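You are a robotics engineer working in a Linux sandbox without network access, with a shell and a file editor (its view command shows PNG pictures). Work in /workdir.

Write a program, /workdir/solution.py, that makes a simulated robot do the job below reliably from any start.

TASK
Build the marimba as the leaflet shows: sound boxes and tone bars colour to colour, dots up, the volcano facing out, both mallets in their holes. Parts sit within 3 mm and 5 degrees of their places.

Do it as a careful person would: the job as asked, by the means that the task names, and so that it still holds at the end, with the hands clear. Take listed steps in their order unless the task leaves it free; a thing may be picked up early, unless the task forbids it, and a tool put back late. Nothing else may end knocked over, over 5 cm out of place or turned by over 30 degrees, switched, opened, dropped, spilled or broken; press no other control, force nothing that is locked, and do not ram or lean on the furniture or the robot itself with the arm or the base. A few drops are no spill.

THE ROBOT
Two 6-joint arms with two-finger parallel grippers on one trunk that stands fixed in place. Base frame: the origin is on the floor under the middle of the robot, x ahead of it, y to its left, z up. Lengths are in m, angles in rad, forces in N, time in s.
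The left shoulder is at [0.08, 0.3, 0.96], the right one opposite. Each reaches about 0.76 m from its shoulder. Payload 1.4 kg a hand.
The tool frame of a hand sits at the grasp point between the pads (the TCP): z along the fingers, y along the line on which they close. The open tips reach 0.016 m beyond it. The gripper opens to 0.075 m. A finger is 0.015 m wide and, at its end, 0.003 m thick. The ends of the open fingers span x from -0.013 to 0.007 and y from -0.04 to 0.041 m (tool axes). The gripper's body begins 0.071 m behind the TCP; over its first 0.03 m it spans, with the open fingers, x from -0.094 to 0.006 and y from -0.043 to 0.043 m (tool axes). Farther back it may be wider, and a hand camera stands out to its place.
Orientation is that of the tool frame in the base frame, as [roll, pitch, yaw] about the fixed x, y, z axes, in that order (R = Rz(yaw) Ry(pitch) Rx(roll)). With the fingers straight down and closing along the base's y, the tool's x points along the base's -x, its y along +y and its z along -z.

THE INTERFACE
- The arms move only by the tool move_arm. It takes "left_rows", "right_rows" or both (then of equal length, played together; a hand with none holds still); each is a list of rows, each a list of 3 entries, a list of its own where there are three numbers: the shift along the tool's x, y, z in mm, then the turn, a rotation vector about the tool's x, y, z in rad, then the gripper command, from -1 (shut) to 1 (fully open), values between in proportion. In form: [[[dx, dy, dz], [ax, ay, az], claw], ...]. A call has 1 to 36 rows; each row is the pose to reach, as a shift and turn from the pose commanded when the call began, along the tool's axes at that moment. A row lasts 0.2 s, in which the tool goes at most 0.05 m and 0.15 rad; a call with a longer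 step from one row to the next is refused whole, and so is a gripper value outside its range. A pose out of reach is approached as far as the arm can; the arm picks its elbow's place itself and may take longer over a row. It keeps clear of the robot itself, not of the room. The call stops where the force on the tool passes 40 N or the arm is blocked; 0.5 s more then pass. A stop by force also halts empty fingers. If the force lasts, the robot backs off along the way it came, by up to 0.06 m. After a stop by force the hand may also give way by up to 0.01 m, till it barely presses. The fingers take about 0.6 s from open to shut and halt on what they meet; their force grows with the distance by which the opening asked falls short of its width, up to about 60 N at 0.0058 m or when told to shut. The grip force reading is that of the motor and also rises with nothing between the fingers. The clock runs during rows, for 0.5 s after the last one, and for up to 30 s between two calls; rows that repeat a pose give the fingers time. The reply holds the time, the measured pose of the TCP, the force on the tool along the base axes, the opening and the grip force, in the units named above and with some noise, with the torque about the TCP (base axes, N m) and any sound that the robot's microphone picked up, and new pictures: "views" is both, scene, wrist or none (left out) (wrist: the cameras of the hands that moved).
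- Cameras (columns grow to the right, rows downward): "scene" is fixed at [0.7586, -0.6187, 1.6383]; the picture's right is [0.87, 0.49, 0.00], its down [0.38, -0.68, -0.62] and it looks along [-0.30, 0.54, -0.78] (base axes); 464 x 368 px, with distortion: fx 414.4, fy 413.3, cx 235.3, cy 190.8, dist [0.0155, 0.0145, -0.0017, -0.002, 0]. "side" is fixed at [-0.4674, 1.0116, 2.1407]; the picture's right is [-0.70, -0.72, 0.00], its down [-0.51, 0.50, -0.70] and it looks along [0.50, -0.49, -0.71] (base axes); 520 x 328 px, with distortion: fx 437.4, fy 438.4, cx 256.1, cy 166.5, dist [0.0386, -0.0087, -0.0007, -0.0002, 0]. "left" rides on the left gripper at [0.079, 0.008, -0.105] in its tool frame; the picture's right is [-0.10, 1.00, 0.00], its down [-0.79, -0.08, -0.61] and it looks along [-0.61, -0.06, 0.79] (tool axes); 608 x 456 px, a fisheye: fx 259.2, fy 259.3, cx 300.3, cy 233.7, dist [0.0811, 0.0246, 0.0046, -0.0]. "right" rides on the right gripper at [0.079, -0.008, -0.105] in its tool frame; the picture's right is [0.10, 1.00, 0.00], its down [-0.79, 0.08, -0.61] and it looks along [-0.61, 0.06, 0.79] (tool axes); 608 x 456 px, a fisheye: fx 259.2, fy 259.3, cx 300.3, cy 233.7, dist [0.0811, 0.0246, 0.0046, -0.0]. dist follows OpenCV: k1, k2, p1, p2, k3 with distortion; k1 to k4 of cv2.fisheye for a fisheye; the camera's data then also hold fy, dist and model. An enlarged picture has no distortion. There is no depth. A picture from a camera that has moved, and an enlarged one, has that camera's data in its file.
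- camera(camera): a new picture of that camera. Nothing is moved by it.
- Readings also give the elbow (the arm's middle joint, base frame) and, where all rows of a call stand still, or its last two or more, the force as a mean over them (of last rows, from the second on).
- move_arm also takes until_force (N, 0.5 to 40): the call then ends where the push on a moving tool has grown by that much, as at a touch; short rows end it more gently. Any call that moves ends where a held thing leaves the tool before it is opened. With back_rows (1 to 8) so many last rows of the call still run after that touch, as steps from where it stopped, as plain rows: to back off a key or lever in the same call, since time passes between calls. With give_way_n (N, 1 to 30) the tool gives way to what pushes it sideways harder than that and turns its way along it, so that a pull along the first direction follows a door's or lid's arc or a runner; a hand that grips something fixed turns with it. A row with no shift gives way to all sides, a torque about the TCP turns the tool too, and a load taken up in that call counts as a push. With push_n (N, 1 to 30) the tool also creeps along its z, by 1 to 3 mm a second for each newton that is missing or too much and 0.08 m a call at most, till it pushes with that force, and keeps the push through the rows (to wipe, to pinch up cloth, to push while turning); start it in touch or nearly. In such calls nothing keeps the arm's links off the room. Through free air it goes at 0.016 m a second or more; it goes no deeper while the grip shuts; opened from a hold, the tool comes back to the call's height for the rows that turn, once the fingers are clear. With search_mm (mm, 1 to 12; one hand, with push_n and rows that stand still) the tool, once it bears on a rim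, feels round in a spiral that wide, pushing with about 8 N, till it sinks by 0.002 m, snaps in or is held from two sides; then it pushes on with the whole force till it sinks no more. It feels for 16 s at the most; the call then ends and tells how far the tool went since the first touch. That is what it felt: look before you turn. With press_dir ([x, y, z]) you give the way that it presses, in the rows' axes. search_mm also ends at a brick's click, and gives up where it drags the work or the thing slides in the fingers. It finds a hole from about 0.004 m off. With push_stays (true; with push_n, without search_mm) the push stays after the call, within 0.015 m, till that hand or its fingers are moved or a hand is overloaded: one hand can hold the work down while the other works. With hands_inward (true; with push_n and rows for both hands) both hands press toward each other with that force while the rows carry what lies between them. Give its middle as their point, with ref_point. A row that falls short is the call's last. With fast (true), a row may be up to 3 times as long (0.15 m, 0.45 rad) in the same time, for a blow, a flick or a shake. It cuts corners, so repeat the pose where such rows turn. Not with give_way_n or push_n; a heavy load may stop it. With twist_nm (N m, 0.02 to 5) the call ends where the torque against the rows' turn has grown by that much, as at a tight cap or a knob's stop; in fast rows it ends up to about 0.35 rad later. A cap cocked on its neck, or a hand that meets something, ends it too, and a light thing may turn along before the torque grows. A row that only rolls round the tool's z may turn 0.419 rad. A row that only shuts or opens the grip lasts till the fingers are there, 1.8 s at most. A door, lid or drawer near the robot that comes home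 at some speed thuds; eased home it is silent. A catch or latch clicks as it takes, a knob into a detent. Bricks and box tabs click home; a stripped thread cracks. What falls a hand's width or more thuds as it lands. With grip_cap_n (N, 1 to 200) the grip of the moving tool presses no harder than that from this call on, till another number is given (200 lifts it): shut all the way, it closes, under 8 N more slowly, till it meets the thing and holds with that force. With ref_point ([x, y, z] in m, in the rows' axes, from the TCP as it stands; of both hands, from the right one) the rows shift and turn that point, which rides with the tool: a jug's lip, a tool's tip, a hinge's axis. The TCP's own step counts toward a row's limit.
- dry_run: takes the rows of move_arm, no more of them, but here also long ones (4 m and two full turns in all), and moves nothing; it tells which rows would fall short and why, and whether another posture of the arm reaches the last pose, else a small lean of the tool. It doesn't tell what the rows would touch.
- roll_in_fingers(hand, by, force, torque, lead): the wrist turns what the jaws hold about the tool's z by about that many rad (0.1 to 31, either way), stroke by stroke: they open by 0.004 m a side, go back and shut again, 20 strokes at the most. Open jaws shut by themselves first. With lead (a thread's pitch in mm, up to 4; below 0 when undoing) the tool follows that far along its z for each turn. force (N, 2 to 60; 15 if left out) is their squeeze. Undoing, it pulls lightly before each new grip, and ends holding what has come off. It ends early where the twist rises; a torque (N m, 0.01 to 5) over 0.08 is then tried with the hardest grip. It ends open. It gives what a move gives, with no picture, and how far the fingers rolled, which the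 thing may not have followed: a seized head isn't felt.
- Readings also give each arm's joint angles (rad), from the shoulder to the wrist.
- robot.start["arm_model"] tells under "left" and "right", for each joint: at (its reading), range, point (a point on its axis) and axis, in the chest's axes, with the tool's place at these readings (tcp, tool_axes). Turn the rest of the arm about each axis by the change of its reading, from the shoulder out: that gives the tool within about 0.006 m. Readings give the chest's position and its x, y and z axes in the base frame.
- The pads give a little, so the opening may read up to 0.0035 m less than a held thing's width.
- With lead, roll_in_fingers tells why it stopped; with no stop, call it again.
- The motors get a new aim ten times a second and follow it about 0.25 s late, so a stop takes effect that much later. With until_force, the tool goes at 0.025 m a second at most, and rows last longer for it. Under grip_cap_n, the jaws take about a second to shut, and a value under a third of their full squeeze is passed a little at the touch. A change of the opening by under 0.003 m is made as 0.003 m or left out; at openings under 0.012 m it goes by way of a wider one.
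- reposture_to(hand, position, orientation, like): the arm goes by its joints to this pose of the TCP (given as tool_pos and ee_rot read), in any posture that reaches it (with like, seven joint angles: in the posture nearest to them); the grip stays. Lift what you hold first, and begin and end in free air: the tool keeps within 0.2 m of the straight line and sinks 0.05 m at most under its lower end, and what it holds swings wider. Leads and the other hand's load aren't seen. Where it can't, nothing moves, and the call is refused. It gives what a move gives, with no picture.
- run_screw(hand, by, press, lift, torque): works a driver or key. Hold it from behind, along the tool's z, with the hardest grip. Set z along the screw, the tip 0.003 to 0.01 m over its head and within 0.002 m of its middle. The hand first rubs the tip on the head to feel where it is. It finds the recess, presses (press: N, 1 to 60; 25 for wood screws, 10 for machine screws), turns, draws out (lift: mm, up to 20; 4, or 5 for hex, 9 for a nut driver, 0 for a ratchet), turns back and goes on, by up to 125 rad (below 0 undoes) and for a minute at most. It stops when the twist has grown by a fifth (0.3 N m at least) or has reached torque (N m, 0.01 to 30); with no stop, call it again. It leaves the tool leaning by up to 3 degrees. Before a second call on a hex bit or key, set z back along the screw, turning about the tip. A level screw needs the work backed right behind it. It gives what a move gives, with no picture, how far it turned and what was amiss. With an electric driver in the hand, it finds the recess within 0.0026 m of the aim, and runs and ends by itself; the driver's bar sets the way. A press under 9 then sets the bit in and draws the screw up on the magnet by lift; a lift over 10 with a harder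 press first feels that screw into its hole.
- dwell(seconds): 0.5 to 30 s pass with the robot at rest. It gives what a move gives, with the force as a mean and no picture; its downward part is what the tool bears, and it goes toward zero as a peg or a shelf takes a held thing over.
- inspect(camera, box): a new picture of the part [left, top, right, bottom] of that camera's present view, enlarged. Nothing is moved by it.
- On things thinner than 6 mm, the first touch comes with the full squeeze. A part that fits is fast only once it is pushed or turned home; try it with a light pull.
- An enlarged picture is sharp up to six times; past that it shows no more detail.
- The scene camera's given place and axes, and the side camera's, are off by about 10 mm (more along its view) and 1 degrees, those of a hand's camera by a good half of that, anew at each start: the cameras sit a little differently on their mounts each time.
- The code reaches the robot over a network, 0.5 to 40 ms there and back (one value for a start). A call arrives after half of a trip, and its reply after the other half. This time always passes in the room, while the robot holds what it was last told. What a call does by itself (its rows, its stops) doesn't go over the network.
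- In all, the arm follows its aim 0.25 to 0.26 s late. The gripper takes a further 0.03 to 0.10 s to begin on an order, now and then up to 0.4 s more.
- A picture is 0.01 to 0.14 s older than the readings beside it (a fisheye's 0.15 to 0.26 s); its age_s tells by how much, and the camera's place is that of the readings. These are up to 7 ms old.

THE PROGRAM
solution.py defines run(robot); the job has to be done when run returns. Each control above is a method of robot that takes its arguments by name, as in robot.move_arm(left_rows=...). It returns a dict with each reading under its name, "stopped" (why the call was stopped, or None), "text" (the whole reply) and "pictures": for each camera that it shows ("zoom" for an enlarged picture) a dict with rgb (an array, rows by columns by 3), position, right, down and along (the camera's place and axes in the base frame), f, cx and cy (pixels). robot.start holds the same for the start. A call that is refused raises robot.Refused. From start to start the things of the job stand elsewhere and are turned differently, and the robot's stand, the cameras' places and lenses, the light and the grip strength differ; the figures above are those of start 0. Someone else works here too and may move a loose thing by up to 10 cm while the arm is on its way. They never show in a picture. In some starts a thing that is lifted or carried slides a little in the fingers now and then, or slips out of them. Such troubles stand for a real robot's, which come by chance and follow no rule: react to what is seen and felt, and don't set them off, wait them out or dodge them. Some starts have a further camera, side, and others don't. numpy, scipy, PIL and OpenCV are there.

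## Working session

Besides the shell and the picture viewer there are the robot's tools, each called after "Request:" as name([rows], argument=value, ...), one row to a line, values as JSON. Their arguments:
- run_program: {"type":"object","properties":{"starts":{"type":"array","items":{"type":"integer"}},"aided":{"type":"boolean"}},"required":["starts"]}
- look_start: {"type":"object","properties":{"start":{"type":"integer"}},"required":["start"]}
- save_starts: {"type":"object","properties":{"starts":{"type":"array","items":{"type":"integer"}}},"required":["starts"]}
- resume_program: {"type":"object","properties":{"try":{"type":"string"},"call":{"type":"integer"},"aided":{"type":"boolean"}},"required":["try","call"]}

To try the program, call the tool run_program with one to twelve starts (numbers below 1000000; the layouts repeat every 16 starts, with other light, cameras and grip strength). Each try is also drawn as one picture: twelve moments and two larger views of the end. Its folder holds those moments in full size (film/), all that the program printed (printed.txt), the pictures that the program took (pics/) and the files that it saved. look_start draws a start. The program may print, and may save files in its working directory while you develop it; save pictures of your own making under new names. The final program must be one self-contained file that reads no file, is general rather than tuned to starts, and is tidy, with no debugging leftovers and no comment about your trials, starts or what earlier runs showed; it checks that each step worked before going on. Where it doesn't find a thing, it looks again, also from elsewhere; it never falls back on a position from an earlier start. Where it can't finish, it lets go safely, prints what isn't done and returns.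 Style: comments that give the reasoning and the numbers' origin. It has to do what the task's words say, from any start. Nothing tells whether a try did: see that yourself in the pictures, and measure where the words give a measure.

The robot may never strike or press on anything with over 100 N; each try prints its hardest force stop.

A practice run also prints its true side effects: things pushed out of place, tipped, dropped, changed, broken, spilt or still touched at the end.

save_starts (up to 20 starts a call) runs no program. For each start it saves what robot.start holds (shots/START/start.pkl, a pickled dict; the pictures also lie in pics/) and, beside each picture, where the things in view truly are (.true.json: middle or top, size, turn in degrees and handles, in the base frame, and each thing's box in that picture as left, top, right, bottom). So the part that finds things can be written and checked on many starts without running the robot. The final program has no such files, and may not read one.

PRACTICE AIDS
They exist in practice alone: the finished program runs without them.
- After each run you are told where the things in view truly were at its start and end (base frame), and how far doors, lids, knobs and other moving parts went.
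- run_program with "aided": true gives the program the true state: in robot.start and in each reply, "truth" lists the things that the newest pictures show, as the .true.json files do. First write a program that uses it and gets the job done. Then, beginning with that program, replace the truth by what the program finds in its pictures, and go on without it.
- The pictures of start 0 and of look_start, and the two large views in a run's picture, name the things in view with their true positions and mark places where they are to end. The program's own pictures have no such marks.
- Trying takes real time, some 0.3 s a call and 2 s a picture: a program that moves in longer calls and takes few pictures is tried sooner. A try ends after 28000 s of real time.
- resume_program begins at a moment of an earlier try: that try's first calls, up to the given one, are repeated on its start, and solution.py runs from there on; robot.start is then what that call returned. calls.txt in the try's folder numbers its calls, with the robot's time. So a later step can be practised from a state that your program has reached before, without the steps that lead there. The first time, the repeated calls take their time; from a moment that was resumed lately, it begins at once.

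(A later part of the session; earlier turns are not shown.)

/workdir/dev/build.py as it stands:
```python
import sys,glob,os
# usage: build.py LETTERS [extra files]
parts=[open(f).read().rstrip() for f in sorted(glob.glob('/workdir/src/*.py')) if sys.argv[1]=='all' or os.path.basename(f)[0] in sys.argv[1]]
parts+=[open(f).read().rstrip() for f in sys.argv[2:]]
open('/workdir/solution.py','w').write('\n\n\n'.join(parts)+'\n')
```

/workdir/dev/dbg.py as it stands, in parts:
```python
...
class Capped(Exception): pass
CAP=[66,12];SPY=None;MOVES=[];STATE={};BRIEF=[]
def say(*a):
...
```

```bash
cd /workdir; cat src/e_arm.py
```

```text
# ======================================================================================
# The arms: kinematics, a model of their errors, and moves that allow for joint friction
# ======================================================================================

# Link lengths and joint ranges (less a reserve for the friction allowance) from the robot's arm_model.
UPPER_ARM, FOREARM, ELBOW_KINK = 0.264, np.hypot(0.245, 0.06), np.arctan2(0.06, 0.245)
WRIST_LINK, WRIST_TO_TCP = 0.074, np.array([0.044, 0, 0.1663])
FINGERS_DOWN = np.diag([-1.0, 1.0, -1.0])
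LOWEST = np.array([-1.7, -1.45, 0.46, -1.49, 0.27, -2.01])
HIGHEST = np.array([1.7, 1.98, 2.75, 1.49, 2.87, 2.01])
FULL_OPENING = 0.075

# How far each joint stays behind its aim (friction over stiffness), and each link behind its motor.
FRICTION, FRICTION_BY_LOAD = np.array([0.007, 0.011, 0.019, 0.023, 0.016, 0.014]), np.array([0, 0.0018, 0, 0, 0, 0])
DROOP = np.array([0, 0.0004, 0.0006, 0, 0, 0])
BACKLASH = np.array([0.0028, 0.0011, 0.0007, 0.0015, 0.0024, 0.0026])
# Friction at rest is a third higher than in motion, which makes for a least step of each joint.
LEAST_STEP, JOINT_SETS = np.array([0.003, 0.012, 0.011, 0.007, 0.004, 0.006]), grid(*[(0, 1)] * 6)
STIFFNESS = np.array([80, 80, 80, 10, 10, 10])      # N m / rad, from the force readings against the lag
MOST_PUSH = 19                                      # N; much more, and the soft wrist lags so far that it counts as blocked

# The unknowns of an arm and their spread: the pose of its base, the joints' zeros, their sag
# per N m, the backlash, the camera's seat, and a remainder that changes as the joints move.
BASE, ZERO, SAG, LASH, SEAT, REST = (slice(k, k + 6) for k in range(0, 36, 6))
USUAL_ERRORS = np.concatenate([[0, 0, -0.002, 0, -0.013, 0], [0, 0, 0.007, 0, 0, 0], [0, 0.001, 0.0007, 0.005, 0.002, 0],
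                               BACKLASH, [0.001, 0.0024, -0.0028, 0, 0, 0], np.zeros(6)])
ERROR_SPREAD = np.concatenate([[0.02, 0.02, 0.003, 0.007, 0.009, 0.015], [0.01, 0.009, 0.01, 0.033, 0.025, 0.03],
                               [1e-6, 0.0007, 0.0012, 0.004, 0.004, 0.002], [0.0004] * 6,
                               [0.004, 0.004, 0.009, 0.008, 0.008, 0.008], [0.0008] * 3 + [0.0015] * 3])


def chain(side, q):
    """A point on each joint's axis, the axes and the tool's pose. side: 1 right, -1 left."""
    q = np.asarray(q, float)
    pan = rz(side * q[..., 0])
    foot = np.broadcast_to([0.06, -0.3 * side, 0.96], q.shape[:-1] + (3,))
    shoulder = foot + 0.02 * pan[..., 0]
    elbow = shoulder + UPPER_ARM * (pan @ ry(q[..., 1]))[..., 2]
    wrist = elbow + FOREARM * (pan @ ry(q[..., 1] + q[..., 2] - ELBOW_KINK))[..., 2]
    link = pan @ ry(q[..., 1:4].sum(-1) - np.pi)
    knuckle = wrist - WRIST_LINK * link[..., 2]
    R = link @ rx(side * (np.pi / 2 - q[..., 4])) @ rz(-side * q[..., 5]) @ FINGERS_DOWN
    axes = [side * pan[..., 2], pan[..., 1], pan[..., 1], pan[..., 1], -side * link[..., 0], side * R[..., 2]]
    return (np.stack([foot, shoulder, elbow, wrist, knuckle, knuckle], -2), np.stack(axes, -2),
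            pose(R, knuckle + R @ WRIST_TO_TCP))


def joints_for(side, T):
    """The joint angles for tool poses, elbow up. Out of reach the elbow comes out straight."""
    R = T[..., :3, :3]
    knuckle = T[..., :3, 3] - R @ WRIST_TO_TCP - [0.06, -0.3 * side, 0.96]
    pan = np.arctan2(knuckle[..., 1], knuckle[..., 0])
    M = rz(-pan) @ R @ FINGERS_DOWN
    pitch = np.arctan2(M[..., 0, 2], M[..., 2, 2])
    out = norm(knuckle[..., :2]) - 0.02 + WRIST_LINK * np.sin(pitch)
    high = knuckle[..., 2] + WRIST_LINK * np.cos(pitch)
    bend = np.arccos(np.clip((out ** 2 + high ** 2 - UPPER_ARM ** 2 - FOREARM ** 2) / (2 * UPPER_ARM * FOREARM), -1, 1))
    lean = np.arctan2(out, high) - np.arctan2(FOREARM * np.sin(bend), UPPER_ARM + FOREARM * np.cos(bend))
    return np.stack([side * pan, lean, bend + ELBOW_KINK, pitch + np.pi - lean - bend - ELBOW_KINK,
                     np.pi / 2 + side * np.arcsin(np.clip(M[..., 1, 2], -1, 1)),
                     -side * np.arctan2(M[..., 1, 0], M[..., 1, 1])], -1)


def weight_on_joints(side, q):
    """Torques of gravity (N m), for rough link masses: they only scale the sag."""
    points, axes, tool = chain(side, q)
    centres = np.concatenate([(points[..., 1:5, :] + points[..., 2:, :]) / 2,
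                              spot(tool, (-0.035, 0, -0.1))[..., None, :]], -2)
    pulls = np.array([12.8, 9.8, 4.4, 3.9, 6.9]) * (np.arange(5) >= np.arange(6)[:, None] - 1)
    levers = pulls @ centres - pulls.sum(1)[:, None] * points
    return (np.cross(levers, -UP) * axes).sum(-1)


LINKS = FINGERS + [HAND, WRIST, FOREARM_LINK, UPPER_LINK]


def hand_poses(tool, opening):
    half = np.multiply.outer(opening, (0, 0.5, 0))
    return [tool @ shift(-half), tool @ shift(half), tool]


def link_poses(side, q, opening):
    points, _, tool = chain(side, q)
    pan, pitches = rz(side * q[..., 0]), np.cumsum(q[..., 1:4], -1)
    return [*hand_poses(tool, opening),
            pose(pan @ ry(pitches[..., 2] - np.pi), points[..., 4, :]),
            pose(pan @ ry(pitches[..., 1]), points[..., 2, :]), pose(pan @ ry(pitches[..., 0]), points[..., 1, :])]


def twist_pose(twist):
    return pose(rexp(twist[3:]), twist[:3])


def twist_between(A, B):
    """Shift and turn, in the base's axes, that take pose A to pose B."""
    return np.concatenate([B[:3, 3] - A[:3, 3], rlog(B[:3, :3] @ A[:3, :3].T)])


def read_pose(reply, name):
    return pose(Rotation.from_euler("xyz", reply[name + "_ee_rot"]).as_matrix(), reply[name + "_tool_pos"])


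class Setback(Exception):
    """A step didn't go as planned; the message says how."""


class Arm:
    """Joint angles called q are those that the links truly have; `motors` are those read."""

    def __init__(self, robot, name):
        self.robot, self.name, self.side = robot, name, 1 if name == "right" else -1
        self.errors, self.doubt = USUAL_ERRORS.copy(), np.diag(ERROR_SPREAD ** 2)
        self.mount = inv(read_pose(robot.start, name)) @ camera_pose(robot.start["pictures"][name])
        self.held, self.hold, self.last_seen, self.gain = None, None, np.zeros(6), None
        self.lash, self.push, self.motors, self.adrift = np.zeros(6), np.zeros(6), None, False
        self.read(robot.start)
        self.aim, self.opening = self.motors.copy(), min(self.width, FULL_OPENING)

    def read(self, reply):
        """The angles come rounded to 0.001 rad; the finer reading of the TCP's place refines them."""
        motors = np.array(reply[self.name + "_joint angles"])[[0, 1, 3, 4, 5, 6]]
        points, axes, tool = chain(self.side, motors)
        slope = np.cross(axes, tool[:3, 3] - points)
        motors += slope @ np.linalg.solve(slope.T @ slope + 0.03 * np.eye(3), reply[self.name + "_tool_pos"] - tool[:3, 3])
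        if self.motors is not None:
            self.lash = np.clip(self.lash + (motors - self.motors) / BACKLASH, -1, 1)
        self.motors, self.width = motors, reply[self.name + "_width"]
        self.carry_along()

    def carry_along(self):
        if self.held:
            self.held.T = self.tool @ self.hold

    # ---- where the links truly are

    def base(self, errors):
        foot = shift((0.06, -0.3 * self.side, 0.96))
        return foot @ twist_pose(errors[BASE]) @ inv(foot)

    def give(self, q, lash, errors):
        return errors[ZERO] + errors[REST] + errors[SAG] * weight_on_joints(self.side, q) - errors[LASH] * lash

    @property
    def q(self):
        return self.motors + self.give(self.motors, self.lash, self.errors)

    @property
    def tool(self):
        return self.tool_at(self.q)

    @property
    def lens(self):
        """The camera's pose in the tool's frame."""
        return self.mount @ twist_pose(self.errors[SEAT])

    @property
    def lowest(self):
        return np.maximum(LOWEST + self.errors[ZERO], LOWEST - [1, 1, 0, 1, 1, 1])

    @property
    def highest(self):
        return HIGHEST + self.errors[ZERO]

    @property
    def load(self):
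        return self.held and (self.held.shape, self.hold)

    def tool_at(self, q):
        return self.base(self.errors) @ chain(self.side, q)[2]

    def solve(self, T):
        """Joint angles for true tool poses, and how far (rad) they keep inside the joints' ranges."""
        q = joints_for(self.side, inv(self.base(self.errors)) @ T)
        return q, np.minimum(q - self.lowest, self.highest - q).min(-1)

    def links(self, q, opening):
        base = self.base(self.errors)
        return [Thing("robot", shape, base @ T) for shape, T in zip(LINKS, link_poses(self.side, q, opening))]

    def expect(self, view, on_hand=False):
        """The freedom of a view of this arm's camera: against the room, or else against the hand."""
        motors, lash, _ = view.postures[self.name]
        keeps = np.ones(36)
        keeps[REST] = np.exp(-norm(motors - self.last_seen) / 0.15)
        self.errors, self.last_seen = self.errors * keeps, motors
        self.doubt = self.doubt * np.outer(keeps, keeps) + np.diag((1 - keeps ** 2) * ERROR_SPREAD ** 2)

        def camera(errors):
            own = self.errors if on_hand else errors
            tool = self.base(own) @ chain(self.side, motors + self.give(motors, lash, own))[2]
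            return tool @ self.mount @ twist_pose(errors[SEAT])

        now = camera(self.errors)
        slope = np.transpose([twist_between(now, camera(self.errors + 1e-5 * change)) for change in np.eye(36)]) / 1e-5
        basis = np.linalg.cholesky(slope @ self.doubt @ slope.T + np.diag([0.0002] * 3 + [0.0006] * 3) ** 2)
        self.gain = self.doubt @ slope.T @ np.linalg.inv(basis).T
        return basis

    def learn(self, moved, covariance):
        """Kalman's update, from how a fit moved the view within the freedom that expect gave."""
        self.errors = self.errors + self.gain @ moved
        self.doubt = self.doubt - self.gain @ (np.eye(6) - covariance) @ self.gain.T

    # ---- moving

    def send(self, aims, opening=None):
        """Play the motors' aims as rows, split where a row or a call would be too long.
        The jaws change only after a third of the way, when they have left the last tight place."""
        poses, last, before = [], self.aim, self.opening
        self.opening = before if opening is None else float(np.clip(opening, 0, FULL_OPENING))
        for aim in aims:
            far, turn = gap(*chain(self.side, [last, aim])[2])
            parts = int(max(far / 0.046, turn / 0.14)) + 1
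            poses += [last + (aim - last) * (k + 1) / parts for k in range(parts)]
            last = aim
        claws = [2 * (before if k < len(poses) // 3 else self.opening) / FULL_OPENING - 1 for k in range(len(poses))]
        while poses:
            steps = inv(chain(self.side, self.aim)[2]) @ chain(self.side, poses[:36])[2]
            turns = rlog(steps[:, :3, :3])
            count = leading(norm(turns) < 2.9)
            rows = [[(step[:3, 3] / MM).tolist(), turn.tolist(), claw] for step, turn, claw in zip(steps[:count], turns, claws)]
            try:
                reply = self.robot.move_arm(**{self.name + "_rows": rows})
            except self.robot.Refused as refusal:
                self.start_afresh()
                raise Setback(f"the {self.name} arm refused a move: {refusal}")
            self.aim, poses, claws = poses[count - 1], poses[count:], claws[count:]
            self.read(reply)
            short = gap(*chain(self.side, [self.aim, self.motors])[2])[0] if "out of reach" in reply["text"] else 0
            if reply["stopped"] or short or self.adrift:
                self.start_afresh()
            if reply["stopped"] or short > 0.025:
                raise Setback(f"the {self.name} arm was stopped: {reply['stopped'] or 'out of reach'}")
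        return reply

    def start_afresh(self):
        """Rows count from the last commanded pose, which is unknown after a stop or a row that fell short;
        so command the present one. If that is refused, it is tried again after the next move."""
        self.aim, self.push, tool = self.motors, np.zeros(6), chain(self.side, self.motors)[2]
        try:
            self.read(self.robot.reposture_to(hand=self.name, position=tool[:3, 3].tolist(), like=np.insert(self.aim, 2, 0).tolist(),
                                              orientation=Rotation.from_matrix(tool[:3, :3]).as_euler("xyz").tolist()))
            self.adrift = False
        except self.robot.Refused:
            self.adrift = True
        TRACE('afresh', self.name, self.adrift)

    def grip(self, opening):
        """The motors are let off meanwhile, so that the fingers can centre on what they meet."""
        return self.send([self.motors] * 2, opening)

    def aim_for(self, q, push, share):
        weight = weight_on_joints(self.side, q)
        return (q - self.give(q, push, self.errors) - DROOP * weight
                + share * (FRICTION + FRICTION_BY_LOAD * np.abs(weight)) * push)

    def follow(self, path, opening=None, rest=1, force=(0, 0, 0)):
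        """Go through the joint angles of path, one a row. Each motor is aimed beyond its goal by most
        of its friction, the way it is going, so that it arrives just short and needn't turn back;
        and by what it gives when the fingertips exert `force`."""
        aims, last, aim = [], self.q, self.motors
        travel = np.zeros(6)
        for q in path:
            moving = np.abs(q - last) > LEAST_STEP / 3
            way = np.where(moving | (np.sign(q - last) == self.push), np.sign(q - last), 0)
            travel = np.where(way * travel < 0, 0, travel) + np.abs(way) * (q - last)
            aim = np.where(way, self.aim_for(q, way, 0.95), aim)
            self.push, last = np.where(way, way, self.push), np.where(way, q, last)
            joints, axes, tool = chain(self.side, q)
            aims.append(aim + np.cross(axes, tool[:3, 3] - joints) @ force / STIFFNESS)
        reply = self.send(aims + aims[-1:] * rest, opening)
        self.lash = np.where(np.abs(travel) > 0.02, np.sign(travel), self.lash)
        self.carry_along()
        return reply

    def glide(self, goal, step=0.008, **options):
        """Go straight to a pose of the tool, ever slower at the end, or the joints would overshoot and stick."""
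        far, turn = gap(self.tool, goal)
        far, left = max(far, 0.15 * turn, 2 * MM), np.append(0, np.cumsum(np.minimum(MM * 2.0 ** np.arange(99), step)))
        left = left[:np.searchsorted(left, far) + 1]
        q = self.solve(blend(self.tool, goal, 1 - left[-2::-1] / left[-1]))[0]
        return self.follow(np.clip(q, self.lowest - 0.04, self.highest + 0.02), **options)

    def settle(self, goal, points, within, loose=None, tries=3):
        """Bring some points of the tool's frame to where they are at the pose `goal`; gives the miss. A joint
        sticks until it is asked for a least step, so only those are moved that are worth it, and one that
        stayed stuck is pushed harder. A miss along `loose` (a direction) doesn't count."""
        weights, share = np.eye(3) - (0 if loose is None else np.outer(loose, loose)), np.ones(6)
        while True:
            joints, axes, tool = chain(self.side, self.q)
            slope = np.cross(axes, carry(tool, points)[:, None] - joints) @ weights / np.sqrt(len(points))
            slope = np.vstack([np.hstack(slope).T, 0.02 * axes.T])
            misses = (carry(goal, points) - carry(self.tool, points)) @ weights
            wanted = np.append(misses / np.sqrt(len(points)), 0.02 * twist_between(self.tool, goal)[3:])
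            steps = np.linalg.pinv(slope * JOINT_SETS[:, None]) @ wanted * JOINT_SETS
            scatter = np.maximum(0.35 * LEAST_STEP, LEAST_STEP - np.abs(steps)) * JOINT_SETS * norm(slope.T)
            step = steps[(norm(steps @ slope.T - wanted) ** 2 + norm(scatter) ** 2 + norm(steps * LEVERS / 8) ** 2).argmin()]
            if not tries or not step.any() or norm(misses).max() < within:
                return norm(misses).max()
            before, self.push, tries = self.motors, np.sign(step), tries - 1
            self.send([np.where(step, self.aim_for(self.q + part * step, self.push, share), before) for part in (0, 0.5, 1)])
            share = np.where(np.abs(self.motors - before) < 0.25 * np.abs(step), share + 0.17, 1)

    # Joints that start together don't keep step, so a narrow place is entered by a dip of the shoulder alone.

    def shoulder_turn(self, goal, points, height):
        return np.eye(6)[1] * height / norm(spot(goal, points.mean(0))[:2] - (0.08, -0.3 * self.side))

    def before_dip(self, goal, points, height):
        return self.tool_at(self.solve(goal)[0] - self.shoulder_turn(goal, points, height))

    def line_up(self, goal, points, height):
        """Bring some points of the tool's frame to where a dip by `height` leads them to the pose `goal`."""
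        ready = self.before_dip(goal, points, height)
        return self.settle(ready, points, 0.4 * MM, unit(spot(goal - ready, points.mean(0))))

    def dip(self, goal, points, beyond=0.0):
        down = np.where(np.eye(6)[1], self.solve(goal)[0], self.q) + self.shoulder_turn(goal, points, beyond)
        self.follow(np.linspace(self.q, down, 4)[1:])

    def haul(self, move, press, drag):
        """Push something over the table, or drag it while bearing down on it with `press` N. The force that it takes
        is first put at `drag`, then corrected by how far the hand stays behind: it gives 6 mm for each newton."""
        if press:
            self.glide(shift(-3 * MM * UP) @ self.tool, force=-press * UP)
        start, way, force, done, miss = self.tool, unit(move), drag * unit(move) - press * UP, 0.0, np.zeros(3)
        for _ in range(int(norm(move) / 0.013) + 12):
            done = min(done + np.clip(0.022 - miss @ way, 0, 0.013), norm(move))
            goal = shift(done * way) @ start
            reply = self.follow(np.linspace(self.q, self.solve(goal)[0], 4)[1:], force=force)
            miss = (goal - self.tool)[:3, 3]
            TRACE('haul', miss * 1000, force, reply[self.name + '_force'])
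            force = force + 140 * miss * [1, 1, not press]
            if miss[2] > 8 * MM or norm(force) > MOST_PUSH or (done == norm(move) and miss @ way < 4 * MM):
                break
        return (self.tool - start)[:3, 3] * [1, 1, 0]
```

```bash
sleep 420; cat /tmp/k1.txt /tmp/k2.txt
```

```text
L6 seated 19 78s sim 694s ..| yellowB R4.6 H p0.9 .| purpleB R3.3 p2.0 .[29.4] [10.2] | push blueB L(14,50) [29.4] [7.4] | drag blueB L(0,106) [29.4] [3.6] | drag blueB L(0,86) .[29.4] [12.4,36.1,14.7,17.2] | drag tealB R(-0,-86) [8.9] | drag tealB R(-0,-86) [6.3] | push tealB R(-27,-125) .| panel L4.9 p0.6 ..........
L9 seated 19 48s sim 887s | redB R4.3 H p0.4 ..| greenB R4.8 H p0.5 | purpleB L5.3 H H p1.0 | pinkB L6.5 H H p0.8 [11.7] | drag tealB L(1,128) [6.9] | drag tealB L(0,68) [3.2] | drag tealB L(0,86) .[inf] [inf,inf,inf,17.5] | push frame R(-82,25) | blueB R5.3 H p0.4 ........| pinkb L5.1 H H p0.5 ..
L4 seated 19 37s sim 850s | redB R4.7 H p1.7 .| yellowB L4.6 H H p0.4 [inf] [inf,16.6,inf,28.9] | RAKE secondM L0.7 [9.7] | push* greenB L(-67,109) [5.8] | push* greenB L(-4,-16) lay | greenB L5.5 H H p0.4 | tealB R4.1 H p0.7 ..[9.7] | drag purpleB R(2,-106) [6.3] | drag purpleB R(2,-128) ......| tealb L3.3 p2.1 .....
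L3 seated 19 50s sim 832s | redB R6.0 H p0.4 ..| greenB L5.8 H H p0.3 .| pinkB L3.2 p2.7 [10.2] | drag blueB R(25,-63) [7.2] | drag blueB R(-2,-128) .[11.2] | drag purpleB L(-2,-128) [7.1] | drag purpleB L(14,-35) | purpleB L5.6 H p1.9 ....[34.4] [20.4,20.0,inf,29.2] | RAKE secondM L0.7 [13.3] | push* redb L(-6,38) [11.2] | push* redb L(-106,7) lay .......
L11 seated 19 36s sim 830s | redB R4.9 H p0.4 .| yellowB R4.2 H p0.7 .| tealB R4.9 H H p1.0 | blueB R5.6 H p0.9 ..[20.2] [12.3,12.3,inf,inf] | push stand L(45,51) | panel L4.0 p0.6 [12.2] | drag stand L(-35,14) [7.9] | push stand L(-21,-65) ...[3.7] | push redb L(-49,-17) .......
L5 seated 19 103s sim 816s ...[30.2] [30.2,inf,inf,inf,inf] | drag yellowB R(27,-27) [inf] [inf,inf,inf,7.7,inf] | push rack R(38,-0) ..[6.2] | drag tealB R(38,-77) .[8.4] | drag purpleB R(-7,106) [4.0] | drag purpleB L(-4,68) | purpleB L4.2 H H p0.4 [33.8] [17.7,39.6,39.6,9.1,inf] | push rack L(6,-86) .[4.7] | push rack R(-33,79) ........[3.0] | push purpleb R(38,-6) ...
L12 seated 19 41s sim 788s ...[inf] [inf,12.6,17.6,33.1] | RAKE firstM L0.7 [6.0] | push* orangeB L(-23,103) [3.3] | push* orangeB L(3,38) lay ................
L1 seated 19 124s sim 828s | redB R6.9 H H p0.8 ..[13.2] [12.8,inf,40.6,8.6,inf] | push rack L(36,12) | greenB L4.4 H p0.3 ..[8.5] | push blueB R(-21,-126) [4.6] | push blueB R(-21,-126) .[20.6] [20.8,inf,inf,inf,15.9] | push frame L(106,-3) .........[inf] [inf,41.0,39.8,29.5] | push frame L(-63,-111) [9.8] | push tealb L(-77,37) [4.2] | push tealb L(-37,10) ...
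L2 seated 19 63s sim 758s | yellowB R5.0 H H p0.9 | greenB L4.3 H p1.2 [7.1] | push frame L(-24,-83) [4.7] | push frame L(6,86) | redB L4.1 H p0.9 [32.4] [32.4,40.2,40.2,12.0] | push rack R(36,-13) | orangeB L5.1 H p0.9 ......| orangeb R4.0 H p0.6 ........
L15 seated 19 78s sim 834s ...[inf] [inf,inf,inf,9.7,inf] | push rack R(38,-0) | greenB R5.0 H p0.3 | blueB R7.1 H H p0.3 | purpleB L7.3 H H p0.4 .[32.8] [32.4,38.4,38.4,29.4,16.2] | push frame L(106,-0) | tealB L4.7 H H p0.6 ........[24.2] [24.2,inf,inf,inf] | drag pinkb L(23,64) | pinkb L5.2 H p0.7 ..
L10 seated 19 22s sim 766s .| ASIDE pinkB .[4.9] | drag redB L(48,-119) | redB R3.0 p2.6 ...| purpleB R5.9 H p1.0 .........[3.0] | push blueb R(-51,9) ...
L13 seated 19 97s sim 979s .....[12.1] [inf] [9.0] | drag pinkB R(1,-68) [12.1] [inf] [5.9] | drag pinkB R(2,-128) | pinkB R5.6 H H p0.4 [12.1] [inf] [9.7,13.4,11.9,5.6,14.1] | push rack R(-38,-1) .[inf] [inf,inf,inf,39.9] | push frame L(-9,-25) [inf] [inf,inf,inf,39.3] | push frame L(-40,-122) [inf] [inf,14.2,inf,29.9] | RAKE firstM L0.7 [7.5] | push* purpleB L(14,85) [6.5] | push* purpleB L(-127,-12) lay .[11.4] | push stand L(-2,-86) [8.5] | push stand L(-8,106) .[6.0] | push stand L(-19,-18) ...[7.0] | push redb L(-52,3) ....[4.8] | push blueb R(-100,-80) ...
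```

```bash
sleep 60; cat /tmp/k1.txt /tmp/k2.txt | grep -E '^L(14|0) '; pgrep -fa kinsim; cd /workdir; sed -i 's/CAP=\[66,12\]/CAP=[75,16]/' dev/dbg.py; python dev/build.py all dev/dbg.py; cp -r src src_ctx9
```

```text
L0 seated 19 70s sim 896s .| redB R8.5 H p1.9 .[8.3] | drag orangeB L(1,86) | orangeB L8.0 H H p0.4 ..[inf] [2.1] | push purpleB R(-5,26) .[inf] [inf,39.6,inf,25.7] | push frame L(-45,-120) | tealB L4.1 H p0.6 [31.6] [31.4,15.0,inf,inf] | RAKE secondM L0.7 [8.4] | push* stand L(-85,14) lay | panel L4.6 H H p0.6 [5.7] | push stand L(64,-24) ...[3.6] | push redb L(-51,-7) .......
9217 timeout 3000 python kinsim.py 6 9 4 3 11 5 12 14
```

Request:
run_program(starts=[16,17,18,27,28,29,30,31])

```text
start 16: the program ran to its end; ended at 1086 s after 618 calls; force stops 0; side effects: mar rack tipped; mar rack on the floor; mar box4 on the floor; mar mallet1 on the floor; mar mallet2 on the floor; picture: runs/019_start16/film.png
truly, at the start (base frame, m): marimba frame middle [0.568, 0.109, 0.82], turned -90.0 degrees; red sound box middle [0.442, 0.026, 0.754], turned -82.0 degrees; red dotted tone bar middle [0.632, 0.498, 0.746], turned -11.0 degrees; orange sound box middle [0.445, 0.205, 0.758], turned -176.0 degrees; orange dotted tone bar middle [0.48, -0.294, 0.746], turned 5.0 degrees; yellow sound box middle [0.441, -0.065, 0.77], turned -86.0 degrees; yellow dotted tone bar middle [0.329, 0.492, 0.746], turned -3.0 degrees; green sound box middle [0.375, 0.285, 0.797], turned -90.0 degrees; green dotted tone bar middle [0.425, -0.272, 0.746], turned -1.0 degrees; teal sound box middle [0.707, 0.22, 0.754], turned -13.0 degrees; teal dotted tone bar middle [0.48, 0.519, 0.746], turned 7.0 degrees; blue sound box middle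 [0.633, -0.202, 0.754], turned 55.0 degrees; blue dotted tone bar middle [0.539, -0.33, 0.746], turned 178.0 degrees; purple sound box middle [0.319, 0.344, 0.754], turned -98.0 degrees; purple dotted tone bar middle [0.367, -0.362, 0.746], turned 0.0 degrees; pink sound box middle [0.375, 0.085, 0.783], turned -90.0 degrees
truly, at the end (base frame, m): marimba frame middle [0.573, 0.107, 0.82], turned -89.0 degrees; red sound box middle [0.572, 0.279, 0.818], turned -89.0 degrees; red dotted tone bar middle [0.632, 0.498, 0.746], turned -11.0 degrees; orange sound box middle [0.469, 0.204, 0.754], turned 93.0 degrees; orange dotted tone bar middle [0.48, -0.294, 0.746], turned 5.0 degrees; yellow sound box middle [0.574, 0.187, 0.825], turned -89.0 degrees; yellow dotted tone bar middle [0.329, 0.492, 0.746], turned -3.0 degrees; green sound box middle [0.417, -0.034, 0.02], turned -133.0 degrees; green dotted tone bar middle [0.425, -0.272, 0.746], turned -1.0 degrees; teal sound box middle [0.707, 0.22, 0.754], turned -13.0 degrees; teal dotted tone bar middle [0.48, 0.519, 0.746], turned 7.0 degrees; blue sound box middle [0.633, -0.202, 0.754], turned 55.0 degrees; blue dotted tone bar middle [0.539, -0.33, 0.746], turned 178.0 degrees; purple sound box middle [0.316, 0.341, 0.754], turned -102.0 degrees; purple dotted tone bar middle [0.367, -0.362, 0.746], turned 0.0 degrees; pink sound box middle [0.361, -0.011, 0.754], turned 36.0 degrees
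Not fitted: orange box, green box, teal box, blue box, purple box, pink box, panel, red bar, orange bar, yellow bar, green bar, teal bar, blue bar, purple bar, pink bar, first mallet, second mallet.
618 calls, real 2338s, in robot 2076s, cpu 160s, 356MB

start 17: the program ran to its end; ended at 846 s after 525 calls; force stops 0; side effects: mar box6 is still touched; picture: runs/019_start17/film.png
truly, at the start (base frame, m): marimba frame middle [0.468, -0.041, 0.82], turned -90.0 degrees; red sound box middle [0.359, -0.105, 0.768], turned -67.0 degrees; red dotted tone bar middle [0.455, 0.32, 0.746], turned -178.0 degrees; orange sound box middle [0.275, 0.035, 0.804], turned -90.0 degrees; orange dotted tone bar middle [0.394, -0.403, 0.746], turned 9.0 degrees; yellow sound box middle [0.338, -0.275, 0.754], turned 74.0 degrees; yellow dotted tone bar middle [0.254, 0.359, 0.746], turned 0.0 degrees; green sound box middle [0.211, 0.163, 0.758], turned 0.0 degrees; green dotted tone bar middle [0.3, -0.444, 0.746], turned 170.0 degrees; teal sound box middle [0.384, 0.301, 0.754], turned -121.0 degrees; teal dotted tone bar middle [0.656, 0.076, 0.746], turned 156.0 degrees; blue sound box middle [0.633, -0.076, 0.754], turned 173.0 degrees; blue dotted tone bar middle [0.532, -0.408, 0.746], turned -114.0 degrees; purple sound box middle [0.216, -0.044, 0.779], turned -116.0 degrees; purple dotted tone bar middle [0.228, -0.467, 0.746], turned 4.0 degrees; pink sound box middle [0.345, -0.043, 0.754], turned 42.0 degrees
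truly, at the end (base frame, m): marimba frame middle [0.468, -0.041, 0.82], turned -90.0 degrees; red sound box middle [0.47, 0.132, 0.818], turned 90.0 degrees; red dotted tone bar middle [0.455, 0.32, 0.746], turned -178.0 degrees; orange sound box middle [0.469, 0.085, 0.821], turned 90.0 degrees; orange dotted tone bar middle [0.394, -0.403, 0.746], turned 9.0 degrees; yellow sound box middle [0.469, 0.039, 0.825], turned 90.0 degrees; yellow dotted tone bar middle [0.258, 0.359, 0.746], turned 4.0 degrees; green sound box middle [0.47, -0.007, 0.828], turned -90.0 degrees; green dotted tone bar middle [0.3, -0.444, 0.746], turned 170.0 degrees; teal sound box middle [0.47, -0.053, 0.832], turned 90.0 degrees; teal dotted tone bar middle [0.656, 0.076, 0.746], turned 156.0 degrees; blue sound box middle [0.469, -0.098, 0.843], turned -90.0 degrees; blue dotted tone bar middle [0.532, -0.408, 0.746], turned -114.0 degrees; purple sound box middle [0.47, -0.145, 0.839], turned -90.0 degrees; purple dotted tone bar middle [0.228, -0.467, 0.746], turned 4.0 degrees; pink sound box middle [0.345, -0.043, 0.754], turned 42.0 degrees
Not fitted: blue box, pink box, panel, red bar, orange bar, yellow bar, green bar, teal bar, blue bar, purple bar, pink bar, first mallet, second mallet.
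525 calls, real 1903s, in robot 1638s, cpu 155s, 455MB

start 18: the program ran to its end; ended at 1381 s after 862 calls; force stops 0; side effects: none; picture: runs/019_start18/film.png
truly, at the start (base frame, m): marimba frame middle [0.582, 0.01, 0.82], turned 160.0 degrees; red sound box middle [0.275, -0.115, 0.808], turned -90.0 degrees; red dotted tone bar middle [0.522, 0.215, 0.746], turned -90.0 degrees; orange sound box middle [0.214, -0.167, 0.754], turned 89.0 degrees; orange dotted tone bar middle [0.437, -0.261, 0.746], turned -75.0 degrees; yellow sound box middle [0.275, -0.215, 0.801], turned -90.0 degrees; yellow dotted tone bar middle [0.247, 0.368, 0.746], turned 11.0 degrees; green sound box middle [0.275, 0.135, 0.797], turned -90.0 degrees; green dotted tone bar middle [0.407, -0.455, 0.746], turned 6.0 degrees; teal sound box middle [0.275, -0.015, 0.794], turned -90.0 degrees; teal dotted tone bar middle [0.478, 0.415, 0.746], turned 167.0 degrees; blue sound box middle [0.275, -0.165, 0.79], turned -90.0 degrees; blue dotted tone bar middle [0.532, -0.486, 0.746], turned 168.0 degrees; purple sound box middle [0.275, 0.085, 0.787], turned -90.0 degrees; purple dotted tone bar middle [0.287, -0.364, 0.746], turned 154.0 degrees; pink sound box middle [0.275, -0.065, 0.783], turned -90.0 degrees
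truly, at the end (base frame, m): marimba frame middle [0.568, -0.054, 0.82], turned 144.0 degrees; red sound box middle [0.706, -0.158, 0.818], turned 143.0 degrees; red dotted tone bar middle [0.706, -0.158, 0.89], turned -37.0 degrees; orange sound box middle [0.669, -0.13, 0.821], turned 144.0 degrees; orange dotted tone bar middle [0.667, -0.131, 0.89], turned -36.0 degrees; yellow sound box middle [0.631, -0.104, 0.825], turned 144.0 degrees; yellow dotted tone bar middle [0.631, -0.103, 0.89], turned 144.0 degrees; green sound box middle [0.594, -0.076, 0.828], turned -36.0 degrees; green dotted tone bar middle [0.594, -0.076, 0.89], turned 144.0 degrees; teal sound box middle [0.557, -0.05, 0.832], turned -36.0 degrees; teal dotted tone bar middle [0.556, -0.049, 0.89], turned -36.0 degrees; blue sound box middle [0.519, -0.022, 0.835], turned -36.0 degrees; blue dotted tone bar middle [0.519, -0.022, 0.89], turned -36.0 degrees; purple sound box middle [0.483, 0.005, 0.839], turned -36.0 degrees; purple dotted tone bar middle [0.483, 0.005, 0.89], turned 144.0 degrees; pink sound box middle [0.445, 0.033, 0.842], turned -36.0 degrees
The marimba is built.
862 calls, real 3002s, in robot 2672s, cpu 237s, 595MB

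start 27: the program ran to its end; ended at 1448 s after 933 calls; force stops 0; side effects: none; picture: runs/019_start27/film.png
truly, at the start (base frame, m): marimba frame middle [0.594, 0.041, 0.82], turned -93.0 degrees; red sound box middle [0.313, 0.112, 0.754], turned -91.0 degrees; red dotted tone bar middle [0.575, 0.427, 0.746], turned 19.0 degrees; orange sound box middle [0.448, 0.162, 0.773], turned 179.0 degrees; orange dotted tone bar middle [0.558, -0.436, 0.746], turned -37.0 degrees; yellow sound box middle [0.347, -0.215, 0.754], turned 6.0 degrees; yellow dotted tone bar middle [0.371, 0.489, 0.746], turned -3.0 degrees; green sound box middle [0.446, 0.225, 0.754], turned 75.0 degrees; green dotted tone bar middle [0.437, -0.321, 0.746], turned -10.0 degrees; teal sound box middle [0.435, -0.165, 0.754], turned -75.0 degrees; teal dotted tone bar middle [0.495, 0.435, 0.746], turned 3.0 degrees; blue sound box middle [0.447, -0.064, 0.764], turned 74.0 degrees; blue dotted tone bar middle [0.606, -0.281, 0.746], turned 129.0 degrees; purple sound box middle [0.376, 0.185, 0.787], turned -90.0 degrees; purple dotted tone bar middle [0.348, -0.384, 0.746], turned -159.0 degrees; pink sound box middle [0.441, 0.016, 0.754], turned -98.0 degrees
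truly, at the end (base frame, m): marimba frame middle [0.594, 0.041, 0.82], turned -93.0 degrees; red sound box middle [0.604, 0.213, 0.818], turned -92.0 degrees; red dotted tone bar middle [0.605, 0.213, 0.89], turned 87.0 degrees; orange sound box middle [0.602, 0.167, 0.821], turned 87.0 degrees; orange dotted tone bar middle [0.603, 0.166, 0.89], turned 87.0 degrees; yellow sound box middle [0.6, 0.12, 0.825], turned -93.0 degrees; yellow dotted tone bar middle [0.6, 0.121, 0.89], turned -92.0 degrees; green sound box middle [0.597, 0.075, 0.828], turned -93.0 degrees; green dotted tone bar middle [0.597, 0.075, 0.89], turned 87.0 degrees; teal sound box middle [0.595, 0.029, 0.832], turned -93.0 degrees; teal dotted tone bar middle [0.595, 0.029, 0.89], turned -92.0 degrees; blue sound box middle [0.594, -0.017, 0.835], turned -93.0 degrees; blue dotted tone bar middle [0.594, -0.016, 0.89], turned 87.0 degrees; purple sound box middle [0.592, -0.063, 0.839], turned -93.0 degrees; purple dotted tone bar middle [0.592, -0.063, 0.89], turned -93.0 degrees; pink sound box middle [0.59, -0.109, 0.842], turned -93.0 degrees
The marimba is built.
933 calls, real 3157s, in robot 2839s, cpu 214s, 539MB

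start 28: the program ran to its end; ended at 1160 s after 734 calls; force stops 0; side effects: mar box5 on the floor; picture: runs/019_start28/film.png
truly, at the start (base frame, m): marimba frame middle [0.518, -0.041, 0.82], turned -90.0 degrees; red sound box middle [0.268, -0.134, 0.754], turned 106.0 degrees; red dotted tone bar middle [0.475, 0.323, 0.746], turned 175.0 degrees; orange sound box middle [0.681, 0.11, 0.754], turned 22.0 degrees; orange dotted tone bar middle [0.43, -0.393, 0.746], turned -1.0 degrees; yellow sound box middle [0.571, -0.341, 0.754], turned -53.0 degrees; yellow dotted tone bar middle [0.287, 0.297, 0.746], turned 6.0 degrees; green sound box middle [0.27, 0.115, 0.754], turned -104.0 degrees; green dotted tone bar middle [0.365, -0.402, 0.746], turned -5.0 degrees; teal sound box middle [0.258, -0.284, 0.754], turned -85.0 degrees; teal dotted tone bar middle [0.418, 0.394, 0.746], turned 179.0 degrees; blue sound box middle [0.507, -0.363, 0.754], turned 152.0 degrees; blue dotted tone bar middle [0.587, -0.499, 0.746], turned -168.0 degrees; purple sound box middle [0.382, 0.215, 0.754], turned -31.0 degrees; purple dotted tone bar middle [0.293, -0.444, 0.746], turned 12.0 degrees; pink sound box middle [0.338, -0.075, 0.783], turned -93.0 degrees
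truly, at the end (base frame, m): marimba frame middle [0.518, -0.041, 0.82], turned -90.0 degrees; red sound box middle [0.52, 0.131, 0.818], turned -90.0 degrees; red dotted tone bar middle [0.475, 0.323, 0.746], turned 175.0 degrees; orange sound box middle [0.519, 0.085, 0.821], turned -90.0 degrees; orange dotted tone bar middle [0.43, -0.393, 0.746], turned -1.0 degrees; yellow sound box middle [0.519, 0.038, 0.825], turned 90.0 degrees; yellow dotted tone bar middle [0.287, 0.297, 0.746], turned 6.0 degrees; green sound box middle [0.519, -0.007, 0.828], turned -90.0 degrees; green dotted tone bar middle [0.365, -0.402, 0.746], turned -5.0 degrees; teal sound box middle [0.451, -0.572, 0.014], turned 4.0 degrees; teal dotted tone bar middle [0.418, 0.394, 0.746], turned 179.0 degrees; blue sound box middle [0.507, -0.363, 0.754], turned 152.0 degrees; blue dotted tone bar middle [0.587, -0.499, 0.746], turned -168.0 degrees; purple sound box middle [0.382, 0.215, 0.754], turned -31.0 degrees; purple dotted tone bar middle [0.293, -0.444, 0.746], turned 12.0 degrees; pink sound box middle [0.338, -0.075, 0.783], turned -93.0 degrees
Not fitted: teal box, blue box, purple box, pink box, panel, red bar, orange bar, yellow bar, green bar, teal bar, blue bar, purple bar, pink bar, first mallet, second mallet.
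734 calls, real 2304s, in robot 2038s, cpu 172s, 377MB

start 29: the program ran to its end; ended at 876 s after 523 calls; force stops 0; side effects: mar frame is still touched; picture: runs/019_start29/film.png
truly, at the start (base frame, m): marimba frame middle [0.618, 0.009, 0.82], turned -90.0 degrees; red sound box middle [0.425, -0.065, 0.808], turned -90.0 degrees; red dotted tone bar middle [0.621, 0.376, 0.746], turned -4.0 degrees; orange sound box middle [0.364, -0.047, 0.758], turned 7.0 degrees; orange dotted tone bar middle [0.537, -0.408, 0.746], turned 0.0 degrees; yellow sound box middle [0.425, -0.165, 0.801], turned -90.0 degrees; yellow dotted tone bar middle [0.399, 0.409, 0.746], turned -178.0 degrees; green sound box middle [0.542, 0.3, 0.754], turned -127.0 degrees; green dotted tone bar middle [0.472, -0.392, 0.746], turned 8.0 degrees; teal sound box middle [0.482, -0.235, 0.758], turned 168.0 degrees; teal dotted tone bar middle [0.56, 0.457, 0.746], turned -172.0 degrees; blue sound box middle [0.487, 0.004, 0.754], turned 90.0 degrees; blue dotted tone bar middle [0.661, -0.456, 0.746], turned -162.0 degrees; purple sound box middle [0.776, 0.086, 0.754], turned -89.0 degrees; purple dotted tone bar middle [0.39, -0.355, 0.746], turned 170.0 degrees; pink sound box middle [0.499, -0.095, 0.754], turned -51.0 degrees
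truly, at the end (base frame, m): marimba frame middle [0.617, -0.164, 0.82], turned -92.0 degrees; red sound box middle [0.626, 0.008, 0.818], turned -92.0 degrees; red dotted tone bar middle [0.621, 0.376, 0.746], turned -4.0 degrees; orange sound box middle [0.624, -0.038, 0.821], turned -92.0 degrees; orange dotted tone bar middle [0.531, -0.483, 0.746], turned -4.0 degrees; yellow sound box middle [0.622, -0.084, 0.825], turned -92.0 degrees; yellow dotted tone bar middle [0.399, 0.409, 0.746], turned -178.0 degrees; green sound box middle [0.621, -0.13, 0.828], turned 88.0 degrees; green dotted tone bar middle [0.472, -0.392, 0.746], turned 8.0 degrees; teal sound box middle [0.618, -0.176, 0.832], turned -92.0 degrees; teal dotted tone bar middle [0.56, 0.457, 0.746], turned -172.0 degrees; blue sound box middle [0.617, -0.222, 0.835], turned -92.0 degrees; blue dotted tone bar middle [0.661, -0.47, 0.746], turned -160.0 degrees; purple sound box middle [0.776, 0.086, 0.754], turned -89.0 degrees; purple dotted tone bar middle [0.39, -0.355, 0.746], turned 170.0 degrees; pink sound box middle [0.613, -0.314, 0.842], turned -92.0 degrees
Not fitted: purple box, panel, red bar, orange bar, yellow bar, green bar, teal bar, blue bar, purple bar, pink bar, first mallet, second mallet.
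523 calls, real 1829s, in robot 1560s, cpu 200s, 374MB

start 30: the program ran to its end; ended at 1605 s after 841 calls; force stops 0; side effects: none; picture: runs/019_start30/film.png
truly, at the start (base frame, m): marimba frame middle [0.468, 0.009, 0.82], turned -90.0 degrees; red sound box middle [0.275, -0.065, 0.808], turned -90.0 degrees; red dotted tone bar middle [0.448, 0.385, 0.746], turned 177.0 degrees; orange sound box middle [0.219, 0.182, 0.759], turned -4.0 degrees; orange dotted tone bar middle [0.38, -0.406, 0.746], turned -7.0 degrees; yellow sound box middle [0.337, 0.076, 0.768], turned 103.0 degrees; yellow dotted tone bar middle [0.32, 0.455, 0.746], turned -8.0 degrees; green sound box middle [0.345, -0.085, 0.754], turned -91.0 degrees; green dotted tone bar middle [0.316, -0.381, 0.746], turned 3.0 degrees; teal sound box middle [0.214, 0.042, 0.754], turned -99.0 degrees; teal dotted tone bar middle [0.38, 0.382, 0.746], turned -1.0 degrees; blue sound box middle [0.275, -0.115, 0.79], turned -90.0 degrees; blue dotted tone bar middle [0.523, -0.327, 0.746], turned 19.0 degrees; purple sound box middle [0.345, 0.232, 0.765], turned -11.0 degrees; purple dotted tone bar middle [0.237, -0.38, 0.746], turned -154.0 degrees; pink sound box middle [0.339, 0.026, 0.754], turned -69.0 degrees
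truly, at the end (base frame, m): marimba frame middle [0.522, 0.012, 0.82], turned -77.0 degrees; red sound box middle [0.485, 0.179, 0.818], turned -77.0 degrees; red dotted tone bar middle [0.449, 0.385, 0.746], turned 177.0 degrees; orange sound box middle [0.496, 0.134, 0.821], turned 103.0 degrees; orange dotted tone bar middle [0.38, -0.406, 0.746], turned -7.0 degrees; yellow sound box middle [0.506, 0.09, 0.825], turned 103.0 degrees; yellow dotted tone bar middle [0.32, 0.455, 0.746], turned -8.0 degrees; green sound box middle [0.516, 0.046, 0.828], turned -77.0 degrees; green dotted tone bar middle [0.316, -0.381, 0.746], turned 3.0 degrees; teal sound box middle [0.526, 0.001, 0.832], turned 103.0 degrees; teal dotted tone bar middle [0.38, 0.382, 0.746], turned -1.0 degrees; blue sound box middle [0.537, -0.044, 0.835], turned -78.0 degrees; blue dotted tone bar middle [0.523, -0.327, 0.746], turned 19.0 degrees; purple sound box middle [0.547, -0.088, 0.839], turned -77.0 degrees; purple dotted tone bar middle [0.237, -0.38, 0.746], turned -154.0 degrees; pink sound box middle [0.431, 0.571, 0.754], turned 90.0 degrees
Not fitted: pink box, panel, red bar, orange bar, yellow bar, green bar, teal bar, blue bar, purple bar, pink bar, first mallet, second mallet.
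841 calls, real 3176s, in robot 2739s, cpu 347s, 391MB

start 31: the program ran to its end; ended at 698 s after 436 calls; force stops 0; side effects: none; picture: runs/019_start31/film.png
truly, at the start (base frame, m): marimba frame middle [0.468, 0.059, 0.82], turned -90.0 degrees; red sound box middle [0.275, -0.015, 0.808], turned -90.0 degrees; red dotted tone bar middle [0.479, 0.456, 0.746], turned 24.0 degrees; orange sound box middle [0.341, 0.289, 0.754], turned 84.0 degrees; orange dotted tone bar middle [0.523, -0.407, 0.746], turned -72.0 degrees; yellow sound box middle [0.353, -0.236, 0.754], turned -70.0 degrees; yellow dotted tone bar middle [0.322, 0.472, 0.746], turned -179.0 degrees; green sound box middle [0.213, 0.134, 0.754], turned 88.0 degrees; green dotted tone bar middle [0.287, -0.316, 0.746], turned 4.0 degrees; teal sound box middle [0.338, -0.022, 0.754], turned 66.0 degrees; teal dotted tone bar middle [0.371, 0.46, 0.746], turned 0.0 degrees; blue sound box middle [0.202, -0.166, 0.754], turned -79.0 degrees; blue dotted tone bar middle [0.538, -0.288, 0.746], turned -89.0 degrees; purple sound box middle [0.277, 0.329, 0.754], turned 139.0 degrees; purple dotted tone bar middle [0.219, -0.304, 0.746], turned -172.0 degrees; pink sound box middle [0.216, 0.064, 0.775], turned -83.0 degrees
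truly, at the end (base frame, m): marimba frame middle [0.468, 0.059, 0.82], turned -90.0 degrees; red sound box middle [0.275, -0.015, 0.808], turned -90.0 degrees; red dotted tone bar middle [0.479, 0.456, 0.746], turned 24.0 degrees; orange sound box middle [0.341, 0.289, 0.754], turned 84.0 degrees; orange dotted tone bar middle [0.523, -0.407, 0.746], turned -72.0 degrees; yellow sound box middle [0.353, -0.236, 0.754], turned -70.0 degrees; yellow dotted tone bar middle [0.322, 0.472, 0.746], turned -179.0 degrees; green sound box middle [0.213, 0.134, 0.754], turned 88.0 degrees; green dotted tone bar middle [0.287, -0.316, 0.746], turned 4.0 degrees; teal sound box middle [0.338, -0.022, 0.754], turned 66.0 degrees; teal dotted tone bar middle [0.371, 0.46, 0.746], turned 0.0 degrees; blue sound box middle [0.202, -0.166, 0.754], turned -79.0 degrees; blue dotted tone bar middle [0.538, -0.288, 0.746], turned -89.0 degrees; purple sound box middle [0.277, 0.329, 0.754], turned 139.0 degrees; purple dotted tone bar middle [0.219, -0.304, 0.746], turned -172.0 degrees; pink sound box middle [0.216, 0.064, 0.775], turned -83.0 degrees
Not fitted: red box, orange box, yellow box, green box, teal box, blue box, purple box, pink box, panel, red bar, orange bar, yellow bar, green bar, teal bar, blue bar, purple bar, pink bar, first mallet, second mallet.
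436 calls, real 1343s, in robot 1126s, cpu 119s, 344MB
```

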